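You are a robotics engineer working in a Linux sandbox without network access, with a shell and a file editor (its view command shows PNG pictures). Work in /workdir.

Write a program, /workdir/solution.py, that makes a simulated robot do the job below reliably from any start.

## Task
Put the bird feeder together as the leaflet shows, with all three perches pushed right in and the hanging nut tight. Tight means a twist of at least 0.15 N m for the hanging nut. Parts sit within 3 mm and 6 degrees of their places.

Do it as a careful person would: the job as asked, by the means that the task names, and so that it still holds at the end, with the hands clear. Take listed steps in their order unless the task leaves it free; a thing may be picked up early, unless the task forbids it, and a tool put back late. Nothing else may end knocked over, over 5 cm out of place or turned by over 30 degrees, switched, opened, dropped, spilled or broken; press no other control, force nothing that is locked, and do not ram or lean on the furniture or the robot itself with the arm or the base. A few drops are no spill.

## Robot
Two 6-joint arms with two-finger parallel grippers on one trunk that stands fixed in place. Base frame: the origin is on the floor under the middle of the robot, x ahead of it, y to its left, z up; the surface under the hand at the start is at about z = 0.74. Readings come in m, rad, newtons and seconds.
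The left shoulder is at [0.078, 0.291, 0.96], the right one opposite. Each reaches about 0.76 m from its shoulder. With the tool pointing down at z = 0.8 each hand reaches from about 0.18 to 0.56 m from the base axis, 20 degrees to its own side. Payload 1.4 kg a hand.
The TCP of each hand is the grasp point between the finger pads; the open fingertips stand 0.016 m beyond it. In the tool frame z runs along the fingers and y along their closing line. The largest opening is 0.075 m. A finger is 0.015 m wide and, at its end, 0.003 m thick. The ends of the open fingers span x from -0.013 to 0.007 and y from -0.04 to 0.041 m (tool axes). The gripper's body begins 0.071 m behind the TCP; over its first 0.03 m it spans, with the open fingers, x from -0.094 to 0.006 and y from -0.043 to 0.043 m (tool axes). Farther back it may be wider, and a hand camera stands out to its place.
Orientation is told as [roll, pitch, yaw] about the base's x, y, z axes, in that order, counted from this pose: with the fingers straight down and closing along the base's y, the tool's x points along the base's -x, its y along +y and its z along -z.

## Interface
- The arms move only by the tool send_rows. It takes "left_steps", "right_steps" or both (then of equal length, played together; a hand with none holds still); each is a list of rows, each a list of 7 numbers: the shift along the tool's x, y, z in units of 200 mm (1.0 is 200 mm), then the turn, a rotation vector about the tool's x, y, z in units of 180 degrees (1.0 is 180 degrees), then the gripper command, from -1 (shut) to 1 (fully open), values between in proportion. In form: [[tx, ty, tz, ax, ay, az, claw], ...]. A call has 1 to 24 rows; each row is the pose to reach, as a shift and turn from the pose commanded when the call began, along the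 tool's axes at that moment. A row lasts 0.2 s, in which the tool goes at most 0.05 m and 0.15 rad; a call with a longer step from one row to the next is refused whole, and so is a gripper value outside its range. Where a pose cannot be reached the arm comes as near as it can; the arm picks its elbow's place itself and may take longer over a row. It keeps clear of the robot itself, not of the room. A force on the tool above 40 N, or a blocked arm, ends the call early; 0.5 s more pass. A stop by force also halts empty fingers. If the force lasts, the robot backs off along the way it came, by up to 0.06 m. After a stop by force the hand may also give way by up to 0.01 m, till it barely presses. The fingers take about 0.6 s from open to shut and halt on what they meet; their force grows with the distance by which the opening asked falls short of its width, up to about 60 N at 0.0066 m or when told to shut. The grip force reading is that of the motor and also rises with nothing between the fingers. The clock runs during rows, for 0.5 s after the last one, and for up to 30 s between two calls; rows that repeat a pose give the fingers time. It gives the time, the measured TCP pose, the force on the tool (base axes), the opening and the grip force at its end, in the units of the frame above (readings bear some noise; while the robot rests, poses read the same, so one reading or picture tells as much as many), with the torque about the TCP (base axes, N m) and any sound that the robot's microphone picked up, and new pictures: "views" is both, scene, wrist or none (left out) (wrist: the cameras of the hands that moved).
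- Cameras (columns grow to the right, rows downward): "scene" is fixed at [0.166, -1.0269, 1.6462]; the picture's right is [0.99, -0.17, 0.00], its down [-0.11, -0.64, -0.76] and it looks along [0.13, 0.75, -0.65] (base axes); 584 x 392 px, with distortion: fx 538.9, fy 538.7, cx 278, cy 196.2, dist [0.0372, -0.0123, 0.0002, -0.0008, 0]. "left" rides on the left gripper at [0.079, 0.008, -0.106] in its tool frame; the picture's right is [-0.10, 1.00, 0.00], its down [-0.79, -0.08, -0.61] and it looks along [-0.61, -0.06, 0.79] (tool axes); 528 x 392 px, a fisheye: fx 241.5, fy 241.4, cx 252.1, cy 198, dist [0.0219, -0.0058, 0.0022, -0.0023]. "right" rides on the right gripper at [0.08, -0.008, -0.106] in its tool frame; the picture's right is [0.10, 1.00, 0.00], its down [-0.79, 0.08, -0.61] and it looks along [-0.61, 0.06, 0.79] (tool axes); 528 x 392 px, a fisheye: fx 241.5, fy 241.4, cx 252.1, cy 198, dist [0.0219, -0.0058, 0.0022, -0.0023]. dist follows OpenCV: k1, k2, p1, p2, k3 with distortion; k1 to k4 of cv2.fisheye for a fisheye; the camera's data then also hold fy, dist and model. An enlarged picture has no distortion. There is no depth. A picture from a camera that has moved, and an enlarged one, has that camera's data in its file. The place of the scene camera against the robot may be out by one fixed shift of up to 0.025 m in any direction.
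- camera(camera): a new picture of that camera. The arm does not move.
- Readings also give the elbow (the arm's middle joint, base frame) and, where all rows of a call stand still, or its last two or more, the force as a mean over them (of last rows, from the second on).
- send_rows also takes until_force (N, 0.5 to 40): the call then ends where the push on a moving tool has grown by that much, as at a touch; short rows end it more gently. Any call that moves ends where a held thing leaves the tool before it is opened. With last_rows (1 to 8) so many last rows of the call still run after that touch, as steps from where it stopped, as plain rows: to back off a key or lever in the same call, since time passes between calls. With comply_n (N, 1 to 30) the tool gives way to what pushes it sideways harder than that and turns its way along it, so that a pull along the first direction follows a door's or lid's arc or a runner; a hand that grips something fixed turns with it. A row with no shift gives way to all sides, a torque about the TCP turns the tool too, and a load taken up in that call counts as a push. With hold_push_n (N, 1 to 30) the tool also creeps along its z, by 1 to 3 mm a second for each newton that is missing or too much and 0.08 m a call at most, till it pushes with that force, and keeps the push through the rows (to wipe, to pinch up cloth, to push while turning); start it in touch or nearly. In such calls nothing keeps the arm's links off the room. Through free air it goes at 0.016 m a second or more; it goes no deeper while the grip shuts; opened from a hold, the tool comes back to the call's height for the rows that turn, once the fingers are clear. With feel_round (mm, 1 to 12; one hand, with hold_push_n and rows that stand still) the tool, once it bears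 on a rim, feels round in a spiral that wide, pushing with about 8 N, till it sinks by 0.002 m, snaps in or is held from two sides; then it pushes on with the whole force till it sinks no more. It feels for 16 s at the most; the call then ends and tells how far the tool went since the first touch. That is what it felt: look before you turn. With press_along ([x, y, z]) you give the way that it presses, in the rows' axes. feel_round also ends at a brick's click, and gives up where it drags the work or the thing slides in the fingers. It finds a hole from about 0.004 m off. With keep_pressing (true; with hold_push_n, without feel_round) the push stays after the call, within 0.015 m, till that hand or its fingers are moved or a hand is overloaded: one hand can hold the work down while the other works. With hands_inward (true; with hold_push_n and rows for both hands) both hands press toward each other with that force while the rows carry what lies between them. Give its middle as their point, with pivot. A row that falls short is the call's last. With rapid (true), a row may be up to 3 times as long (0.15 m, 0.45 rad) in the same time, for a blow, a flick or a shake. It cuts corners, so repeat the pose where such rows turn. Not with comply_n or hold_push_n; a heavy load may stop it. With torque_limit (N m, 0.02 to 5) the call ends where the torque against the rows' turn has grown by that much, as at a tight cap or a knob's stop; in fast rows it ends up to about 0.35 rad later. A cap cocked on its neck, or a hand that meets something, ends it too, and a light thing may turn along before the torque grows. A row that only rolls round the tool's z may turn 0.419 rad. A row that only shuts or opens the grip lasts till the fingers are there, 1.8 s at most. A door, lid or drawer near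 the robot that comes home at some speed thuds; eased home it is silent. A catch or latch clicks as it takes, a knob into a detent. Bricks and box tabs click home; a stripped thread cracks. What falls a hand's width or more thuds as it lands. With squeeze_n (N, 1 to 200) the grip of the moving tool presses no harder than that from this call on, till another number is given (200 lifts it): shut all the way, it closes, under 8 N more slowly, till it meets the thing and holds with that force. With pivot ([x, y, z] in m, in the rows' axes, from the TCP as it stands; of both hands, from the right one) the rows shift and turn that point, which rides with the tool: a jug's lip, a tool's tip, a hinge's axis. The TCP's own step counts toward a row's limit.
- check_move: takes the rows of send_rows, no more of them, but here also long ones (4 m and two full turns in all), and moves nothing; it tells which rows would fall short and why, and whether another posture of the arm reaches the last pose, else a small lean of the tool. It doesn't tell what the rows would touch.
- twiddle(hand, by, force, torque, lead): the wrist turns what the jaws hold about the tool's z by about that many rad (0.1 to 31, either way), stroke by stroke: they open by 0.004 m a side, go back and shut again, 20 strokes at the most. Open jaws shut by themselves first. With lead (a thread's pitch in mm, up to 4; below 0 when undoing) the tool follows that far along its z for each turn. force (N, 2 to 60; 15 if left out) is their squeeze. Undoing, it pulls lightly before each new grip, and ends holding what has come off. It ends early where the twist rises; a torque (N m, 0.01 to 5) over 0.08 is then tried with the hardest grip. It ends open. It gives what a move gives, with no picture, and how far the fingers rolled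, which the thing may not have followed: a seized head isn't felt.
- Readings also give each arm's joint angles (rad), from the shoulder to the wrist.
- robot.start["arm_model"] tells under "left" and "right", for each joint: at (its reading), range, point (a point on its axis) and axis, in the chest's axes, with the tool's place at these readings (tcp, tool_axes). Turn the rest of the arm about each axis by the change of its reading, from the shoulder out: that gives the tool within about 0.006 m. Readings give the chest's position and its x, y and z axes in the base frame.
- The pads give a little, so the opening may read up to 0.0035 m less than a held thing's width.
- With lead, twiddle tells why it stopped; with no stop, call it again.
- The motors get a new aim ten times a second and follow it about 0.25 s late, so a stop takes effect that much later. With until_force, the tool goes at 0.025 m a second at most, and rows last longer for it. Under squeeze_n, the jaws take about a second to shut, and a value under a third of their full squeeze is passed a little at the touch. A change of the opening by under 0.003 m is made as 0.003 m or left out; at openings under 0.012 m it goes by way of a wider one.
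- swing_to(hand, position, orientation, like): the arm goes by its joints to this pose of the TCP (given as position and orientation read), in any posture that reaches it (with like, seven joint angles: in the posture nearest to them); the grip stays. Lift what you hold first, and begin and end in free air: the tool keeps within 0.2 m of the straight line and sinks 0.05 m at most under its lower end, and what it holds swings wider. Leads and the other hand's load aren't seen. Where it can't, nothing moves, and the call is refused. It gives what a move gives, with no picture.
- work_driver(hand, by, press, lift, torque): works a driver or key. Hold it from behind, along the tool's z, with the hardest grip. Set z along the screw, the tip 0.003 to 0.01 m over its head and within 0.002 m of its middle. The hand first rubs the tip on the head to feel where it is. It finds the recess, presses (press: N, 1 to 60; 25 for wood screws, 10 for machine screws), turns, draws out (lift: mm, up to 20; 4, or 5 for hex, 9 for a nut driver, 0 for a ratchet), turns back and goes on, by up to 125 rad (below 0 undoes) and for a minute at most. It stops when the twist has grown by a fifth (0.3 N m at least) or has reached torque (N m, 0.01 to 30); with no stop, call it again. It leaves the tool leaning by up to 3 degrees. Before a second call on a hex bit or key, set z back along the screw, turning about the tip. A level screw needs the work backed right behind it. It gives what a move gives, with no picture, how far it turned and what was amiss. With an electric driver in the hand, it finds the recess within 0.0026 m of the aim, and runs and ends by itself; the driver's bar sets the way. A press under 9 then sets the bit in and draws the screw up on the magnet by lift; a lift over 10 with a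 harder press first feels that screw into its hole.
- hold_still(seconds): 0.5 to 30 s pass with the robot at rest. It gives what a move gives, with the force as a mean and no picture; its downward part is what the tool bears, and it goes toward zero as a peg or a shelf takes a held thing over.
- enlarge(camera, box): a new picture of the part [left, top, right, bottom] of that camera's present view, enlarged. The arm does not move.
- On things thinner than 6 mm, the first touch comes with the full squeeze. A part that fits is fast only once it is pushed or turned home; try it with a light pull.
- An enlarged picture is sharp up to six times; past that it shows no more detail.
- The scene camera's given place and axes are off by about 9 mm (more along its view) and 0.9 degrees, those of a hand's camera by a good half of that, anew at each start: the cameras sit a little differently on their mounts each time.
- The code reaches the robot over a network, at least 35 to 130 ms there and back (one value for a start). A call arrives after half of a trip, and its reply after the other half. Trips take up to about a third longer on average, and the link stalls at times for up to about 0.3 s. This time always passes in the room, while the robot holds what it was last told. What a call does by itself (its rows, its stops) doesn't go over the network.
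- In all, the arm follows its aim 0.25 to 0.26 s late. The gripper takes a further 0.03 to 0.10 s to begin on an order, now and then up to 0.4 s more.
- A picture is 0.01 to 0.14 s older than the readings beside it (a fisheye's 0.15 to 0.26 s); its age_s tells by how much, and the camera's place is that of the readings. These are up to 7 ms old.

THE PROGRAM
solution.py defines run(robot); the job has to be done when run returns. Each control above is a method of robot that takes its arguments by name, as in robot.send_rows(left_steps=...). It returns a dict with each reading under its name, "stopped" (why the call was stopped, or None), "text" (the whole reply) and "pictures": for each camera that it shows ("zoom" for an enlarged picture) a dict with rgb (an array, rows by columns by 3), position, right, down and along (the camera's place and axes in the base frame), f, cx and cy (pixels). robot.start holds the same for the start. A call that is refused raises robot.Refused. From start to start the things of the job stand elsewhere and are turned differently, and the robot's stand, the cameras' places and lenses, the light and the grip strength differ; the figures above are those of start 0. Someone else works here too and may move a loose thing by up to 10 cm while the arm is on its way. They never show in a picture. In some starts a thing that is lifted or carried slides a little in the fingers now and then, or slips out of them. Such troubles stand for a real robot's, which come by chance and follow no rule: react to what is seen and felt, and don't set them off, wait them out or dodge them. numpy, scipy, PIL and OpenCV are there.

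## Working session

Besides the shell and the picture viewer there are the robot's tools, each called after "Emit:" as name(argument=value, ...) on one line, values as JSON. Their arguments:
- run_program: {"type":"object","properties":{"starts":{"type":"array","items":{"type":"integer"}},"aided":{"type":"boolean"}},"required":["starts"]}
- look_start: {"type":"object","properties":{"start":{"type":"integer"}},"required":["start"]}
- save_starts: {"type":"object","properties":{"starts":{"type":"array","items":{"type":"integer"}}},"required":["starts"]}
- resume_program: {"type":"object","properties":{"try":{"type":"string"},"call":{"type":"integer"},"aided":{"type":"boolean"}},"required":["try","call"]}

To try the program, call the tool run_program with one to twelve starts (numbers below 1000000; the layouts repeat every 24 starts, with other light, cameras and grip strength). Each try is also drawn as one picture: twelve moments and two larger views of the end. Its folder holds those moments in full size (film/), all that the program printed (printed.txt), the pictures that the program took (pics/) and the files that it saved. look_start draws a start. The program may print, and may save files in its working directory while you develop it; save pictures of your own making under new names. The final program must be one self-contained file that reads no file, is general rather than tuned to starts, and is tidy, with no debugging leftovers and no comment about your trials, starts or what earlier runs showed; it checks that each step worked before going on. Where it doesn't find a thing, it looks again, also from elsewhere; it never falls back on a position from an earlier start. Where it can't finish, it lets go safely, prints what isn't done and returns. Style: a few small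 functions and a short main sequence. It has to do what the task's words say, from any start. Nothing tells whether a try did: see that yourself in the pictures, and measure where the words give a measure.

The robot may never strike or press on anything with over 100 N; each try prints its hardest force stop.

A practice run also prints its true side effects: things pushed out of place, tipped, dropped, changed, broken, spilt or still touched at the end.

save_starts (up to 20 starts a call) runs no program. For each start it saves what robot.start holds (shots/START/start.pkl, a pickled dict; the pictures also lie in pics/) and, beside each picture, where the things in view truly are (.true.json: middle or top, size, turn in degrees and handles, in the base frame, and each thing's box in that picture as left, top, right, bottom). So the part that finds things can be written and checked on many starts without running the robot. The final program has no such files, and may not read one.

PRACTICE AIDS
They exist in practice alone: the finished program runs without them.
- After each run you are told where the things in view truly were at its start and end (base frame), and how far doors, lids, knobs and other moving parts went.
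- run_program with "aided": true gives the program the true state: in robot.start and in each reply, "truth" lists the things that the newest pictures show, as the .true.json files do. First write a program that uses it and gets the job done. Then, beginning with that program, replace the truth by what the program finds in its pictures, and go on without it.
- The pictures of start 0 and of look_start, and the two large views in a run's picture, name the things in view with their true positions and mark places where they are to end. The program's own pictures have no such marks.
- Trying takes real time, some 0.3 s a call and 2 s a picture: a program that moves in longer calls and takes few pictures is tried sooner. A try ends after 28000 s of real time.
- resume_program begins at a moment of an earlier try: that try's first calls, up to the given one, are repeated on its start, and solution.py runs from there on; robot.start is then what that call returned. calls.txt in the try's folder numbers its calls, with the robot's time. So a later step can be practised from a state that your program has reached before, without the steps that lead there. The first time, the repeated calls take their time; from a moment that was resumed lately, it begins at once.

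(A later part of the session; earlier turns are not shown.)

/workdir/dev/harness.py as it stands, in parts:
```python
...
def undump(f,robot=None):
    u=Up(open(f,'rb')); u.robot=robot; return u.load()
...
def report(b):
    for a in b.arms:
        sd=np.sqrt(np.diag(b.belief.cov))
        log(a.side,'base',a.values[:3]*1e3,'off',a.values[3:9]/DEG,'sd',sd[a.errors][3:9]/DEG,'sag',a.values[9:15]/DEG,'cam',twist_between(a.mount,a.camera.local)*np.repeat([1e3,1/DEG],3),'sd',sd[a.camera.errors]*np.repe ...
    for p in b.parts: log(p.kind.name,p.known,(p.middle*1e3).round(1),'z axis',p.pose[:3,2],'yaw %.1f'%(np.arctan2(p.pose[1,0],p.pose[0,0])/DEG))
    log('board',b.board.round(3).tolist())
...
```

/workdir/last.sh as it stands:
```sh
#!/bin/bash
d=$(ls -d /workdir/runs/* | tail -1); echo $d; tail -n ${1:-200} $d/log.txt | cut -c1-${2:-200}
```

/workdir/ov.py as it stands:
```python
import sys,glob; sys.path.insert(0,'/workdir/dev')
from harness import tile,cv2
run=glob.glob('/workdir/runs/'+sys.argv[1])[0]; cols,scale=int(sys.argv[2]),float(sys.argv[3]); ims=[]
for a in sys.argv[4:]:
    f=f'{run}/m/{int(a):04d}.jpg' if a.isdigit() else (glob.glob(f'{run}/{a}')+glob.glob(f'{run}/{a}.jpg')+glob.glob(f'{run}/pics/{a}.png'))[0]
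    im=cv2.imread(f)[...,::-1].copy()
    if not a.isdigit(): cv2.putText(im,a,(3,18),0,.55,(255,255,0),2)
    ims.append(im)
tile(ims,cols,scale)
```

```bash
cd /workdir; ./last.sh 100 230
```

```text
/workdir/runs/022_start9
  86    0.0 resumed /workdir/runs/021_start9/ck_cone60.pkl
  89  152.5 see L cone ok agree 0.94 chi 1.1 size 157 [ 1.3 -0.3  1.2 -0.1  0.4  0. ] 0.3s
  90  152.5 see L dish ok agree 0.90 chi 2.0 size 200 [-0.  -0.3  1.  -0.  -0.1  0.1] 0.5s
  90  152.5 [ 0.79 -0.26 12.09  0.3   0.4  -0.  ] [0.33 0.25 0.85 0.38 0.38 1.  ]
  90  152.5 MARK cone_done call 90
  96  163.4 see L collar ok agree 0.85 chi 8.4 size 150 [10.1 -5.4 -3.1  0.3  0.3  3.3] 1.4s
  96  163.4 marks [0.08 0.   0.   0.35 0.42 0.4  0.4  0.48 0.33 0.21 0.22 0.22 0.   0.   0.   0.   0.   0.  ]
  99  169.9 see L collar ok agree 0.86 chi 12.9 size 200 [-2.2 -1.3 -2.7  0.2  0.7  0.2] 0.7s
 101  172.4 see L collar ok agree 0.86 chi 16.7 size 200 [ 0.  -1.5 -1.6  0.1  0.4 -0.2] 0.7s
 107  181.1 see L collar ok agree 0.83 chi 0.4 size 200 [ 0.4  0.4 -1.2  0.3 -0.1 -0.1] 0.5s
 107  181.1 gap 0.0555
 107  181.1 MARK collar_held call 107
 111  194.7 see L collar ok agree 0.77 chi 0.9 size 200 [-0.1 -0.1  0.2 -0.1  0.1  0.1] 0.7s
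 112  194.7 see L dish ok agree 0.96 chi 3.8 size 200 [ 1.1 -1.8  2.3 -0.3 -0.1 -0. ] 0.4s
 113  194.7 see L rod NO agree 0.00 chi 0.0 size 135 [ 0.  0. -0. -0.  0.  0.] 0.1s
 115  200.3 see L collar ok agree 0.82 chi 1.2 size 199 [ 0.1 -0.   0.1 -0.1 -0.1 -0.2] 0.5s
 116  200.3 see L dish ok agree 0.93 chi 3.0 size 200 [ 1.1 -0.5  1.4 -0.1 -0.1  0. ] 0.4s
 116  200.3 [   0.44    0.17   50.98   -0.49   -0.13 -120.34] [0.24 0.2  0.53 0.14 0.15 0.22]
 116  200.3 MARK collar_over call 116
 122  208.2 [  -0.7    -1.99   29.34   -0.42   -0.4  -119.8 ] [0.58 0.73 0.65 0.19 0.18 0.24]
 123  209.2 sink 23.336323310693803 [-3.1   3.35 -3.72] [-0.2  0.  -0.7]
 124  210.8 sink 17.336323310693803 [-0.17  0.44 -1.13] [-0.7 -0.1 -0.3]
 125  211.9 sink 10.0 [-0.62  0.18 -1.85] [-2.3  0.5  3.1]
 125  211.9 sunk True
 126  211.9 see L collar ok agree 0.78 chi 1.3 size 200 [ 0.  -0.1  0.2 -0.1 -0.1  0. ] 0.7s
 127  211.9 see L dish ok agree 0.97 chi 4.2 size 200 [-0.4 -1.1  0.6 -0.1  0.1 -0.1] 0.5s
 127  211.9 [   0.86    0.01   11.18    0.36   -0.13 -120.  ] [0.24 0.22 0.45 0.13 0.14 0.21]
 127  211.9 MARK collar_in call 127
 130  216.7 see L collar ok agree 0.78 chi 4.5 size 200 [-0.6 -0.9  0.8 -0.1 -0.  -0.2] 0.7s
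 131  216.7 see L dish ok agree 0.95 chi 1.6 size 200 [0.1 0.1 0.7 0.  0.1 0. ] 0.4s
 131  216.7 [   0.85   -0.03   11.2     0.38   -0.22 -120.04] [0.19 0.17 0.41 0.11 0.13 0.19]
 133  225.8 MARK collar_done call 133
 135  230.3 see R perch ok agree 0.85 chi 3.8 size 149 [ 4.4  2.3  0.5 -0.2  0.3 -1.7] 0.2s
 137  235.2 see R perch NO agree 0.22 chi 5.7 size 200 [-1.7  3.5  0.3  0.2  0.3 -0.1] 0.2s
 138  235.2 see R perch NO agree 0.26 chi 0.8 size 159 [-2.8  4.7 -0.1  0.   0.1  0.4] 0.2s
```

```bash
cd /workdir; python3 ov.py 022_start9 3 0.9 135 137 138 115 126 131; python3 - <<'E'
import sys; sys.path.insert(0,'/workdir/dev')
from harness import *
b,_,_=undump('/workdir/runs/022_start9/ck_collar_done.pkl'); print(b.left.friction*1e3); report(b)
E
```

```text
[2.09 9.89 2.48 5.09 6.79 5.5 ]
   0    0.0 left base [-4.61 -2.75 -0.91] off [ 0.42 -0.18 -0.26 -1.83  0.06 -3.64] sd [0.49 0.35 0.3  0.21 0.08 0.31] sag [0.   0.36 0.75 2.36 3.69 0.  ] cam [-3.52  1.38  7.51  0.36  0.23  0.38] sd [0.32 0.49 0.55 0.07 0.08 0.26]
   0    0.0 right base [ 4.62  2.79 -3.83] off [ 0.06 -0.63 -0.23  1.56  2.29  0.93] sd [0.49 0.48 0.46 0.46 0.16 0.4 ] sag [0.   1.49 0.22 4.11 3.59 0.  ] cam [ 6.68 -0.74 -1.44 -0.08 -0.17  0.12] sd [0.5  0.68 0.55 0.16 0.16 0.31]
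   0    0.0 dish True [297.6  41.1 839.6] z axis [0. 0. 1.] yaw 40.3
   0    0.0 roof True [ 460.1 -169.1  765.5] z axis [0. 0. 1.] yaw 0.0
   0    0.0 collar True [298.   41.5 789.8] z axis [-0. -0.  1.] yaw -79.7
   0    0.0 cone True [298.4  41.4 774.9] z axis [0.01 0.   1.  ] yaw 40.3
   0    0.0 tube True [375.1 195.5 791.5] z axis [0. 0. 1.] yaw -0.0
   0    0.0 perch True [ 307.  -275.   762.5] z axis [-1.   -0.01 -0.01] yaw 0.8
   0    0.0 perch True [ 307.4 -214.7  762.6] z axis [-1.   -0.01 -0.01] yaw 1.0
   0    0.0 perch True [ 307.7 -151.6  764.9] z axis [-1. -0. -0.] yaw 0.0
   0    0.0 nut True [ 418.8 -314.   756.4] z axis [-0.87  0.31 -0.39] yaw -21.7
   0    0.0 board [[0.21, -0.4], [0.55, 0.44]]
```

View /workdir/pics/m.png

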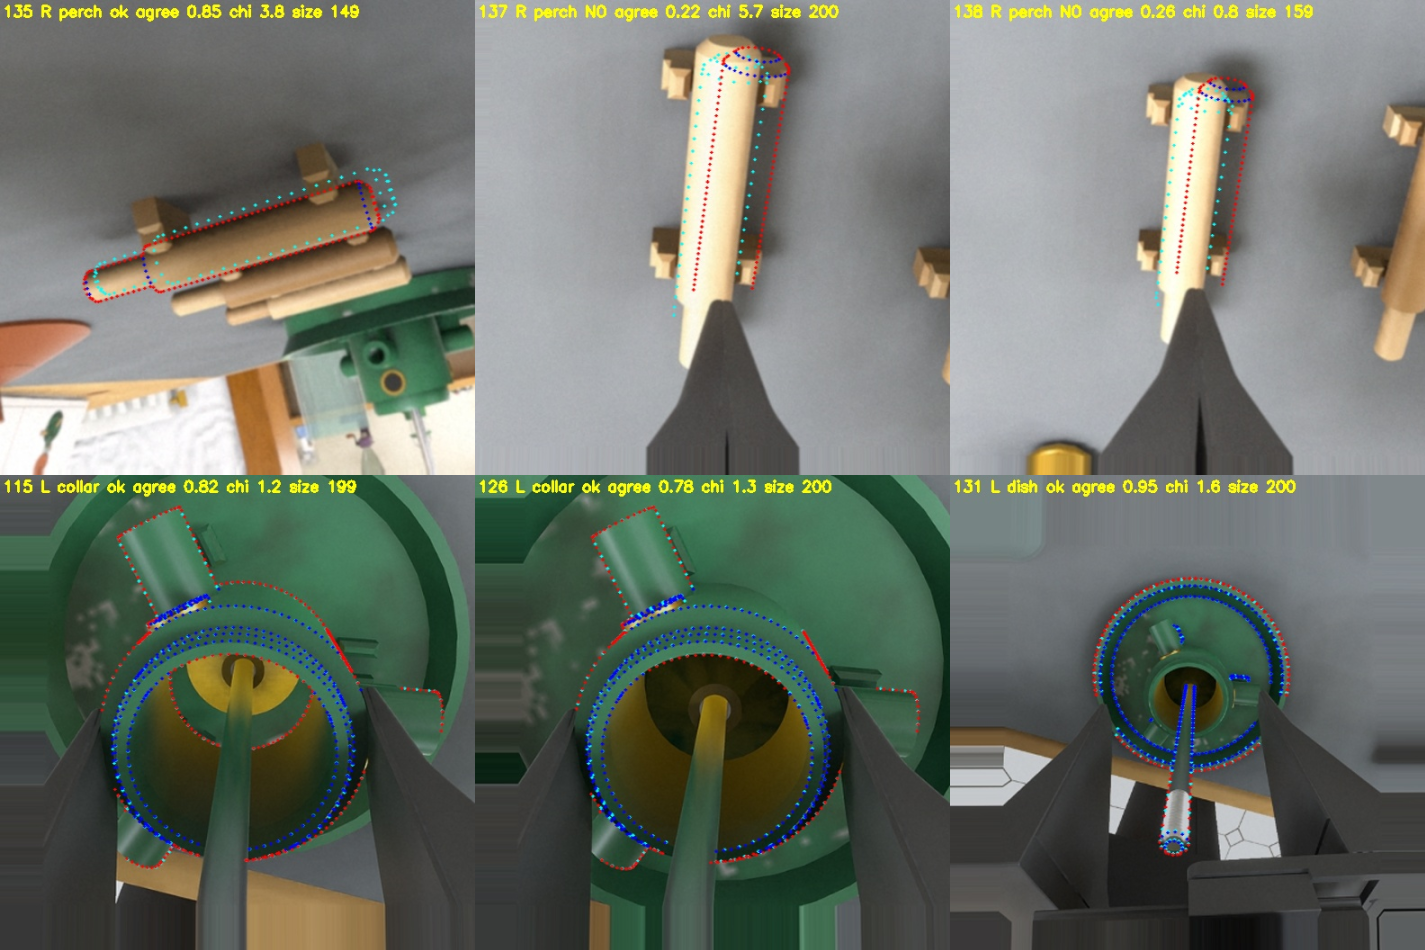

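```bash
cd /workdir; wc -l src/*.py dev/*.py; cat src/a_geometry.py
```

```text
   261 src/a_geometry.py
   223 src/b_belief.py
   206 src/c_vision.py
   199 src/d_arm.py
   203 src/e_look.py
   105 src/f_handle.py
     7 dev/ed.py
    19 dev/fake.py
  1197 dev/feeder.py
   108 dev/harness.py
    60 dev/kin.py
    58 dev/mot.py
    16 dev/plot.py
    31 dev/sfit.py
    75 dev/shapes.py
    15 dev/t_collar.py
    20 dev/t_fing.py
    10 dev/t_fric.py
    11 dev/t_fric2.py
   175 dev/vis.py
  2999 total
"""Puts the bird feeder together with two arms, guided by the cameras on the hands.

One Kalman filter holds the errors of both arms and cameras and the poses of all parts. It is fed by
fitting drawings of the parts to the edges in enlarged pictures. Grips and paths are planned on it.

Lengths are in metres, but in the drawings in millimetres. A pose is a 4x4 matrix, and most helpers
take stacks of poses too. A twist is a shift and a rotation vector, about the pose's own origin.
"""
import cv2
import numpy as np
from numpy import array, pi
from numpy.linalg import inv, solve
from scipy.sparse.csgraph import dijkstra
from scipy.spatial import ConvexHull
from scipy.spatial.distance import cdist
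from scipy.spatial.transform import Rotation

MM, DEG = 1e-3, pi / 180
X, Y, Z = np.eye(3)
SAME = np.eye(4)
BOARD = 0.749                                  # height of the board's top: the table plus its thickness
BOARD_SIZE = array([0.34, 0.84])
FINGERS_DOWN = np.diag([-1.0, 1, -1, 1])
OPEN = 0.075


class Trouble(Exception):
    """A step did not work out."""


# ---------------------------------------------------------------- geometry

def norm(v):
    return np.linalg.norm(v, axis=-1)


def unit(v):
    return v / (norm(v)[..., None] + 1e-12)


def wrap(angle, period=2 * pi):
    return (angle + period / 2) % period - period / 2


def rot(v):
    return Rotation.from_rotvec(np.reshape(v, (-1, 3))).as_matrix().reshape(np.shape(v) + (3,))


def frame(at=(0, 0, 0), turn=(0, 0, 0)):
    at, turn = np.broadcast_arrays(array(at, float), array(turn, float))
    pose = np.tile(SAME, at.shape[:-1] + (1, 1))
    pose[..., :3, :3], pose[..., :3, 3] = rot(np.array(turn)), at
    return pose


def shift(axis, length):
    return frame(at=np.multiply.outer(length, axis))


def spin(axis, angle):
    return frame(turn=np.multiply.outer(angle, axis))


def chain(*stacks):
    """Every product of one pose from each stack."""
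    result = SAME[None]
    for stack in stacks:
        result = (result[:, None] @ np.reshape(stack, (1, -1, 4, 4))).reshape(-1, 4, 4)
    return result


def apply(pose, points):
    return points @ np.swapaxes(pose[..., :3, :3], -1, -2) + (pose[:3, 3] if pose.ndim == 2 else pose[..., None, :3, 3])


def nudge(pose, twist):
    return frame(pose[:3, 3] + twist[..., :3], twist[..., 3:]) @ frame(-pose[:3, 3]) @ pose


def twist_between(start, end):
    turn = Rotation.from_matrix(end[..., :3, :3] @ np.swapaxes(start[..., :3, :3], -1, -2)).as_rotvec()
    return np.concatenate([end[..., :3, 3] - start[..., :3, 3], turn], -1)


def lever(offset):
    """Turns a twist about one point into the same twist about a point at this offset."""
    matrix = np.eye(6)
    matrix[:3, 3:] = np.cross(offset, np.eye(3))
    return matrix


def both(pose):
    """The pose's rotation, for both halves of a twist."""
    return np.kron(np.eye(2), pose[:3, :3])


def spread(*sigmas):
    """Covariance of a twist from six deviations in millimetres and degrees."""
    return np.diag((array(sigmas) * np.repeat([MM, DEG], 3)) ** 2)


def angles(count):
    return np.arange(count) * 2 * pi / count


def along(first, last, count):
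    return first + (last - first) * (np.arange(count)[:, None] + 0.5) / max(count, 1)


# ---------------------------------------------------------------- drawings

class Lathe:
    """A solid of revolution from its (radius, height) outline, drawn counter-clockwise."""

    def __init__(self, outline, pose=SAME):
        self.pose, self.back = pose, inv(pose)
        self.a = array(outline, float) * MM
        self.b = np.roll(self.a, -1, 0)
        self.normal = unit(self.b - self.a)[:, ::-1] * [1, -1]
        self.real = self.a[:, 0] + self.b[:, 0] > 0

    def edges(self, eye, step):
        """Points on rims and silhouettes, their tangents and outward directions, and which are sharp."""
        eye = apply(self.back, eye)
        bearing, found = np.arctan2(eye[1], eye[0]), []
        for a, b, n, before, real in zip(self.a, self.b, self.normal, np.roll(self.normal, 1, 0), self.real):
            if a[0] > 0:
                t = bearing + angles(int(np.clip(2 * pi * a[0] / step, 12, 120)))
                out, bisector = np.c_[np.cos(t), np.sin(t), 0 * t], unit(n + before)
                found.append((out * a[0] + Z * a[1], np.cross(Z, out), out * bisector[0] + Z * bisector[1],
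                              np.full(len(t), n @ before < 0.9)))
            cosine = (a[0] - n[1] * (eye[2] - a[1]) / n[0]) / (norm(eye[:2]) + 1e-9) if abs(n[0]) > 1e-3 else 2
            if real and abs(cosine) < 1:
                p = along(a, b, int(norm(b - a) / step + 0.6))
                for t in bearing + np.arccos(cosine) * array([1, -1]):
                    out, one = array([np.cos(t), np.sin(t), 0]), np.ones((len(p), 1))
                    found.append((p[:, :1] * out + p[:, 1:] * Z, one * (Z * n[0] - out * n[1]),
                                  one * (out * n[0] + Z * n[1]), np.ones(len(p), bool)))
        points, tangents, outward, sharp = map(np.concatenate, zip(*found))
        return apply(self.pose, points), tangents @ self.back[:3, :3], outward @ self.back[:3, :3], sharp

    def hit(self, eye, rays):
        """How far along each ray the solid is first met, in ray lengths."""
        p, d = apply(self.back, eye), rays @ self.pose[:3, :3]
        a, b, n = self.a[self.real], self.b[self.real], self.normal[self.real]
        nr, nz = n.T
        k, m = (a * n).sum(1) - nz * p[2], nz * d[:, 2:]
        dd, pd, pp = (d[:, :2] ** 2).sum(1)[:, None], (d[:, :2] @ p[:2])[:, None], p[:2] @ p[:2]
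        with np.errstate(all="ignore"):
            root = nr * np.sqrt(k * k * dd + 2 * k * m * pd + m * m * pp - nr * nr * (pp * dd - pd * pd))
            t = (np.stack([root, -root]) - nr * nr * pd - k * m) / (nr * nr * dd - m * m)
            r, z = np.sqrt(pp + 2 * t * pd + t * t * dd) - a[:, 0], p[2] + t * d[:, 2:] - a[:, 1]
            within = (z * nr >= r * nz) & (z * nr - r * nz <= norm(b - a)) & (abs(r * nr + z * nz) < 1e-6)
            return np.where(within & (t > 0), t, np.inf).min((0, 2))


class Hull:
    """A convex solid from its corners."""

    def __init__(self, corners, pose=SAME):
        corners = apply(pose, array(corners, float) * MM)
        hull = ConvexHull(corners)
        self.planes, normal = hull.equations, hull.equations[:, :3]
        self.lines = [(*corners[np.delete(face, k)], unit(normal[i] + normal[j]), normal[i] @ normal[j] < 0.85)
                      for i, face in enumerate(hull.simplices) for k, j in enumerate(hull.neighbors[i])
                      if j > i and normal[i] @ normal[j] < 0.9999]

    def edges(self, eye, step):
        found = []
        for a, b, outward, sharp in self.lines:
            p = along(a, b, int(norm(b - a) / step + 0.6))
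            one = np.ones((len(p), 1))
            found.append((p, one * unit(b - a), one * outward, np.full(len(p), sharp)))
        return tuple(map(np.concatenate, zip(*found)))

    def hit(self, eye, rays):
        slope = rays @ self.planes[:, :3].T
        with np.errstate(all="ignore"):
            t = -(self.planes[:, :3] @ eye + self.planes[:, 3]) / slope
        near, far = np.where(slope < 0, t, -np.inf).max(1), np.where(slope > 0, t, np.inf).min(1)
        return np.where((near < far) & (near > 0), near, np.inf)


def box(xs, ys, zs):
    return [(x, y, z) for x in xs for y in ys for z in zs]


def first_hit(solids, pose, eye, rays):
    eye, rays = apply(inv(pose), eye), rays @ pose[:3, :3]
    return np.min([solid.hit(eye, rays) for solid in solids], 0)


class Kind:
    """What is known of a part: its drawing, cylinders round it, how its colour stands out from grey,
    its pose at rest, the turn after which it repeats, and the height at which its drawing is cut off."""

    def __init__(self, name, solids, bulk, colour, rest=SAME, period=0.0, clear=False, cut=-1.0):
        self.name, self.solids, self.colour = name, solids, array(colour)
        self.rest, self.period, self.clear, self.cut = rest, period, clear, cut
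        self.bulk = [(c[3] if len(c) > 3 else SAME, *(array(c[:3]) * MM)) for c in bulk]
        self.skin = np.concatenate([cylinder_points(*cylinder) for cylinder in self.bulk])
        self.middle = (self.skin.min(0) + self.skin.max(0)) / 2 * Z
        self.radius = norm(self.skin - self.middle).max()


def cylinder_points(pose, radius, low, high):
    t = angles(int(radius / 0.003) + 4)
    heights = np.linspace(low, high, int((high - low) / 0.02) + 2)
    return apply(pose, array([(radius * np.cos(a), radius * np.sin(a), z) for a in t for z in heights]))


THIRDS = spin(Z, angles(3))
LYING = spin(Y, pi / 2)
FLOOR, ROD_TOP = 12 * MM, 181 * MM
SOCKETS, PORTS = (THIRDS @ shift(Z, height * MM) @ LYING for height in (24, 41))
EYE = shift(Z, 28 * MM) @ LYING

DISH = Kind("dish",
            [Lathe([(0, 0), (65.5, 0), (68.4, 22.4), (72.8, 22.4), (72.8, 22.5), (68.4, 22.5), (62.7, 12), (0, 12)]),
             Lathe([(0, 12), (3, 12), (3, 179.8), (1.8, 181), (0, 181)])]
            + [Hull(box((31, 43.7), (s * 3.6, s * 8.5), (12, 17.5)) + box((31, 43.7), (s * 5.5,), (19.1,)), third)
               for third in THIRDS for s in (1, -1)],
            [(73, 0, 22.5), (3, 22, 181)], (0, 1.12, 0.1), period=2 * pi / 3)
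CONE = Kind("cone", [Lathe([(3.6, 0), (19, 0), (19, 12), (6.5, 27), (3.6, 27)])],
            [(19, 0, 14), (13, 14, 27)], (0, -0.53, 2.27))
COLLAR = Kind("collar",
              [Lathe([(20.4, 0), (28, 0), (28, 50), (23.8, 50), (23.8, 57), (22.8, 59), (20.3, 59)])]
              + [Lathe([(0, 24), (7.9, 24), (7.9, 48), (5.5, 48), (4, 46.5), (4, 29), (0, 29)], s) for s in SOCKETS]
              + [Lathe([(0, 26), (7, 26), (7, 28.7), (5.5, 28.7), (5.5, 28.4), (0, 28.4)], port) for port in PORTS]
              + [Hull(box((25, 43.8), (-2.6, 2.6), (0, 20)), third) for third in THIRDS],
              [(28, 0, 50), (24, 50, 59)] + [(8, 27, 48, s) for s in SOCKETS], (0, 1.36, 0.06), period=2 * pi / 3)
PERCH = Kind("perch", [Lathe([(0, 0), (2.8, 0), (4, 1.2), (4, 18), (6, 18), (6, 72), (4, 74), (0, 74)])],
             [(6, 0, 74)], (0, -0.45, 0.69), shift(Z, 14 * MM) @ LYING @ shift(Z, -37 * MM), 2 * pi)
TUBE = Kind("tube", [Lathe([(24.4, 0), (27.3, 0), (27.3, 85), (24.4, 85)])], [(27.5, 0, 85)], (0, 0.19, -0.04),
            clear=True)
ROOF = Kind("roof", [Lathe([(3.4, 0), (55, 0), (55, 1.9), (28.8, 13), (12.6, 18), (12.6, 32.7), (3.4, 32.7)])],
            [(55, 0, 6), (42, 6, 13), (28, 13, 18), (13, 18, 33)], (0, -1.37, 1.41))
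NUT = Kind("nut",
           [Lathe([(3.2, 0), (13, 0), (13, 12), (9.2, 12), (9.2, 14.1), (6.9, 16.1), (3.2, 16.1)]),
            Lathe(np.c_[11.8 + 2.6 * np.cos(angles(16)), 2.6 * np.sin(angles(16))], EYE)],
           [(13, 0, 14), (14.5, -2.6, 2.6, EYE)], (0, -0.55, 1.34),
           shift(Z, 9 * MM) @ spin(Y, 110 * DEG) @ shift(Z, -21 * MM), 2 * pi)
ROD = Kind("rod", [Lathe([(0, -41), (2.95, -41), (2.95, -1), (1.9, 0), (0, 0)])], [(3, -40, 0)], (0, 0, 0), cut=-0.04)
TIPS = Kind("fingertips",
            [Hull(box((6, -6), (s * 37.5, s * 39.8), (16,)) + box((6,), (s * 37.5, s * 44.9), (-11.4,))
                  + box((-26.9,), (s * 37.5, s * 39.8), (-11.4,))) for s in (1, -1)],
            [(18, -46, 46, spin(X, pi / 2))], (-1, 0, 0), cut=-0.011)

# The hand, drawn a little too large for what it hides, and as spheres (x, y, z, radius) for what it may touch.
FINGER = [Hull(box((-10, 9), (-1, 4), (18,)) + box((-44, 9), (-1, 17), (-32,))),
          Hull(box((-44, 9), (0, 17), (-32,)) + box((-96, 9), (0, 31), (-58, -72)))]
FINGERS = {1: FINGER, -1: [Hull(box((-10, 9), (1, -4), (18,)) + box((-44, 9), (1, -17), (-32,))),
                           Hull(box((-44, 9), (0, -17), (-32,)) + box((-96, 9), (0, -31), (-58, -72)))]}
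PALM = [Hull(box((-96, 9), (-46, 46), (-68, -100))), Hull(box((-78, -10), (-34, 34), (-100, -210))),
        Hull(box((62, 106), (-24, 24), (-112, -134)))]
FINGER_BALLS = array([(-4, 2, 13, 3), (4, 2, 13, 3), (-7, 2, 3, 4), (3, 2, 3, 4), (-14, 4, -9, 6), (1, 4, -9, 6),
                      (-23, 6, -22, 9), (-2, 6, -22, 9), (-37, 10, -38, 12), (-5, 10, -38, 12), (-82, 14, -62, 13),
                      (-57, 14, -56, 15), (-32, 14, -56, 15), (-8, 14, -58, 15)]) * MM
PALM_BALLS = array([(x, y, -87, 18) for x in (-77, -44, -11) for y in (-27, 0, 27)]
                   + [(-44, 0, -125, 33), (-44, 0, -166, 42), (0, 0, -128, 8), (20, 0, -125, 8), (40, 0, -122, 8),
                      (58, 0, -119, 8), (85, 0, -114, 25)]) * MM
```

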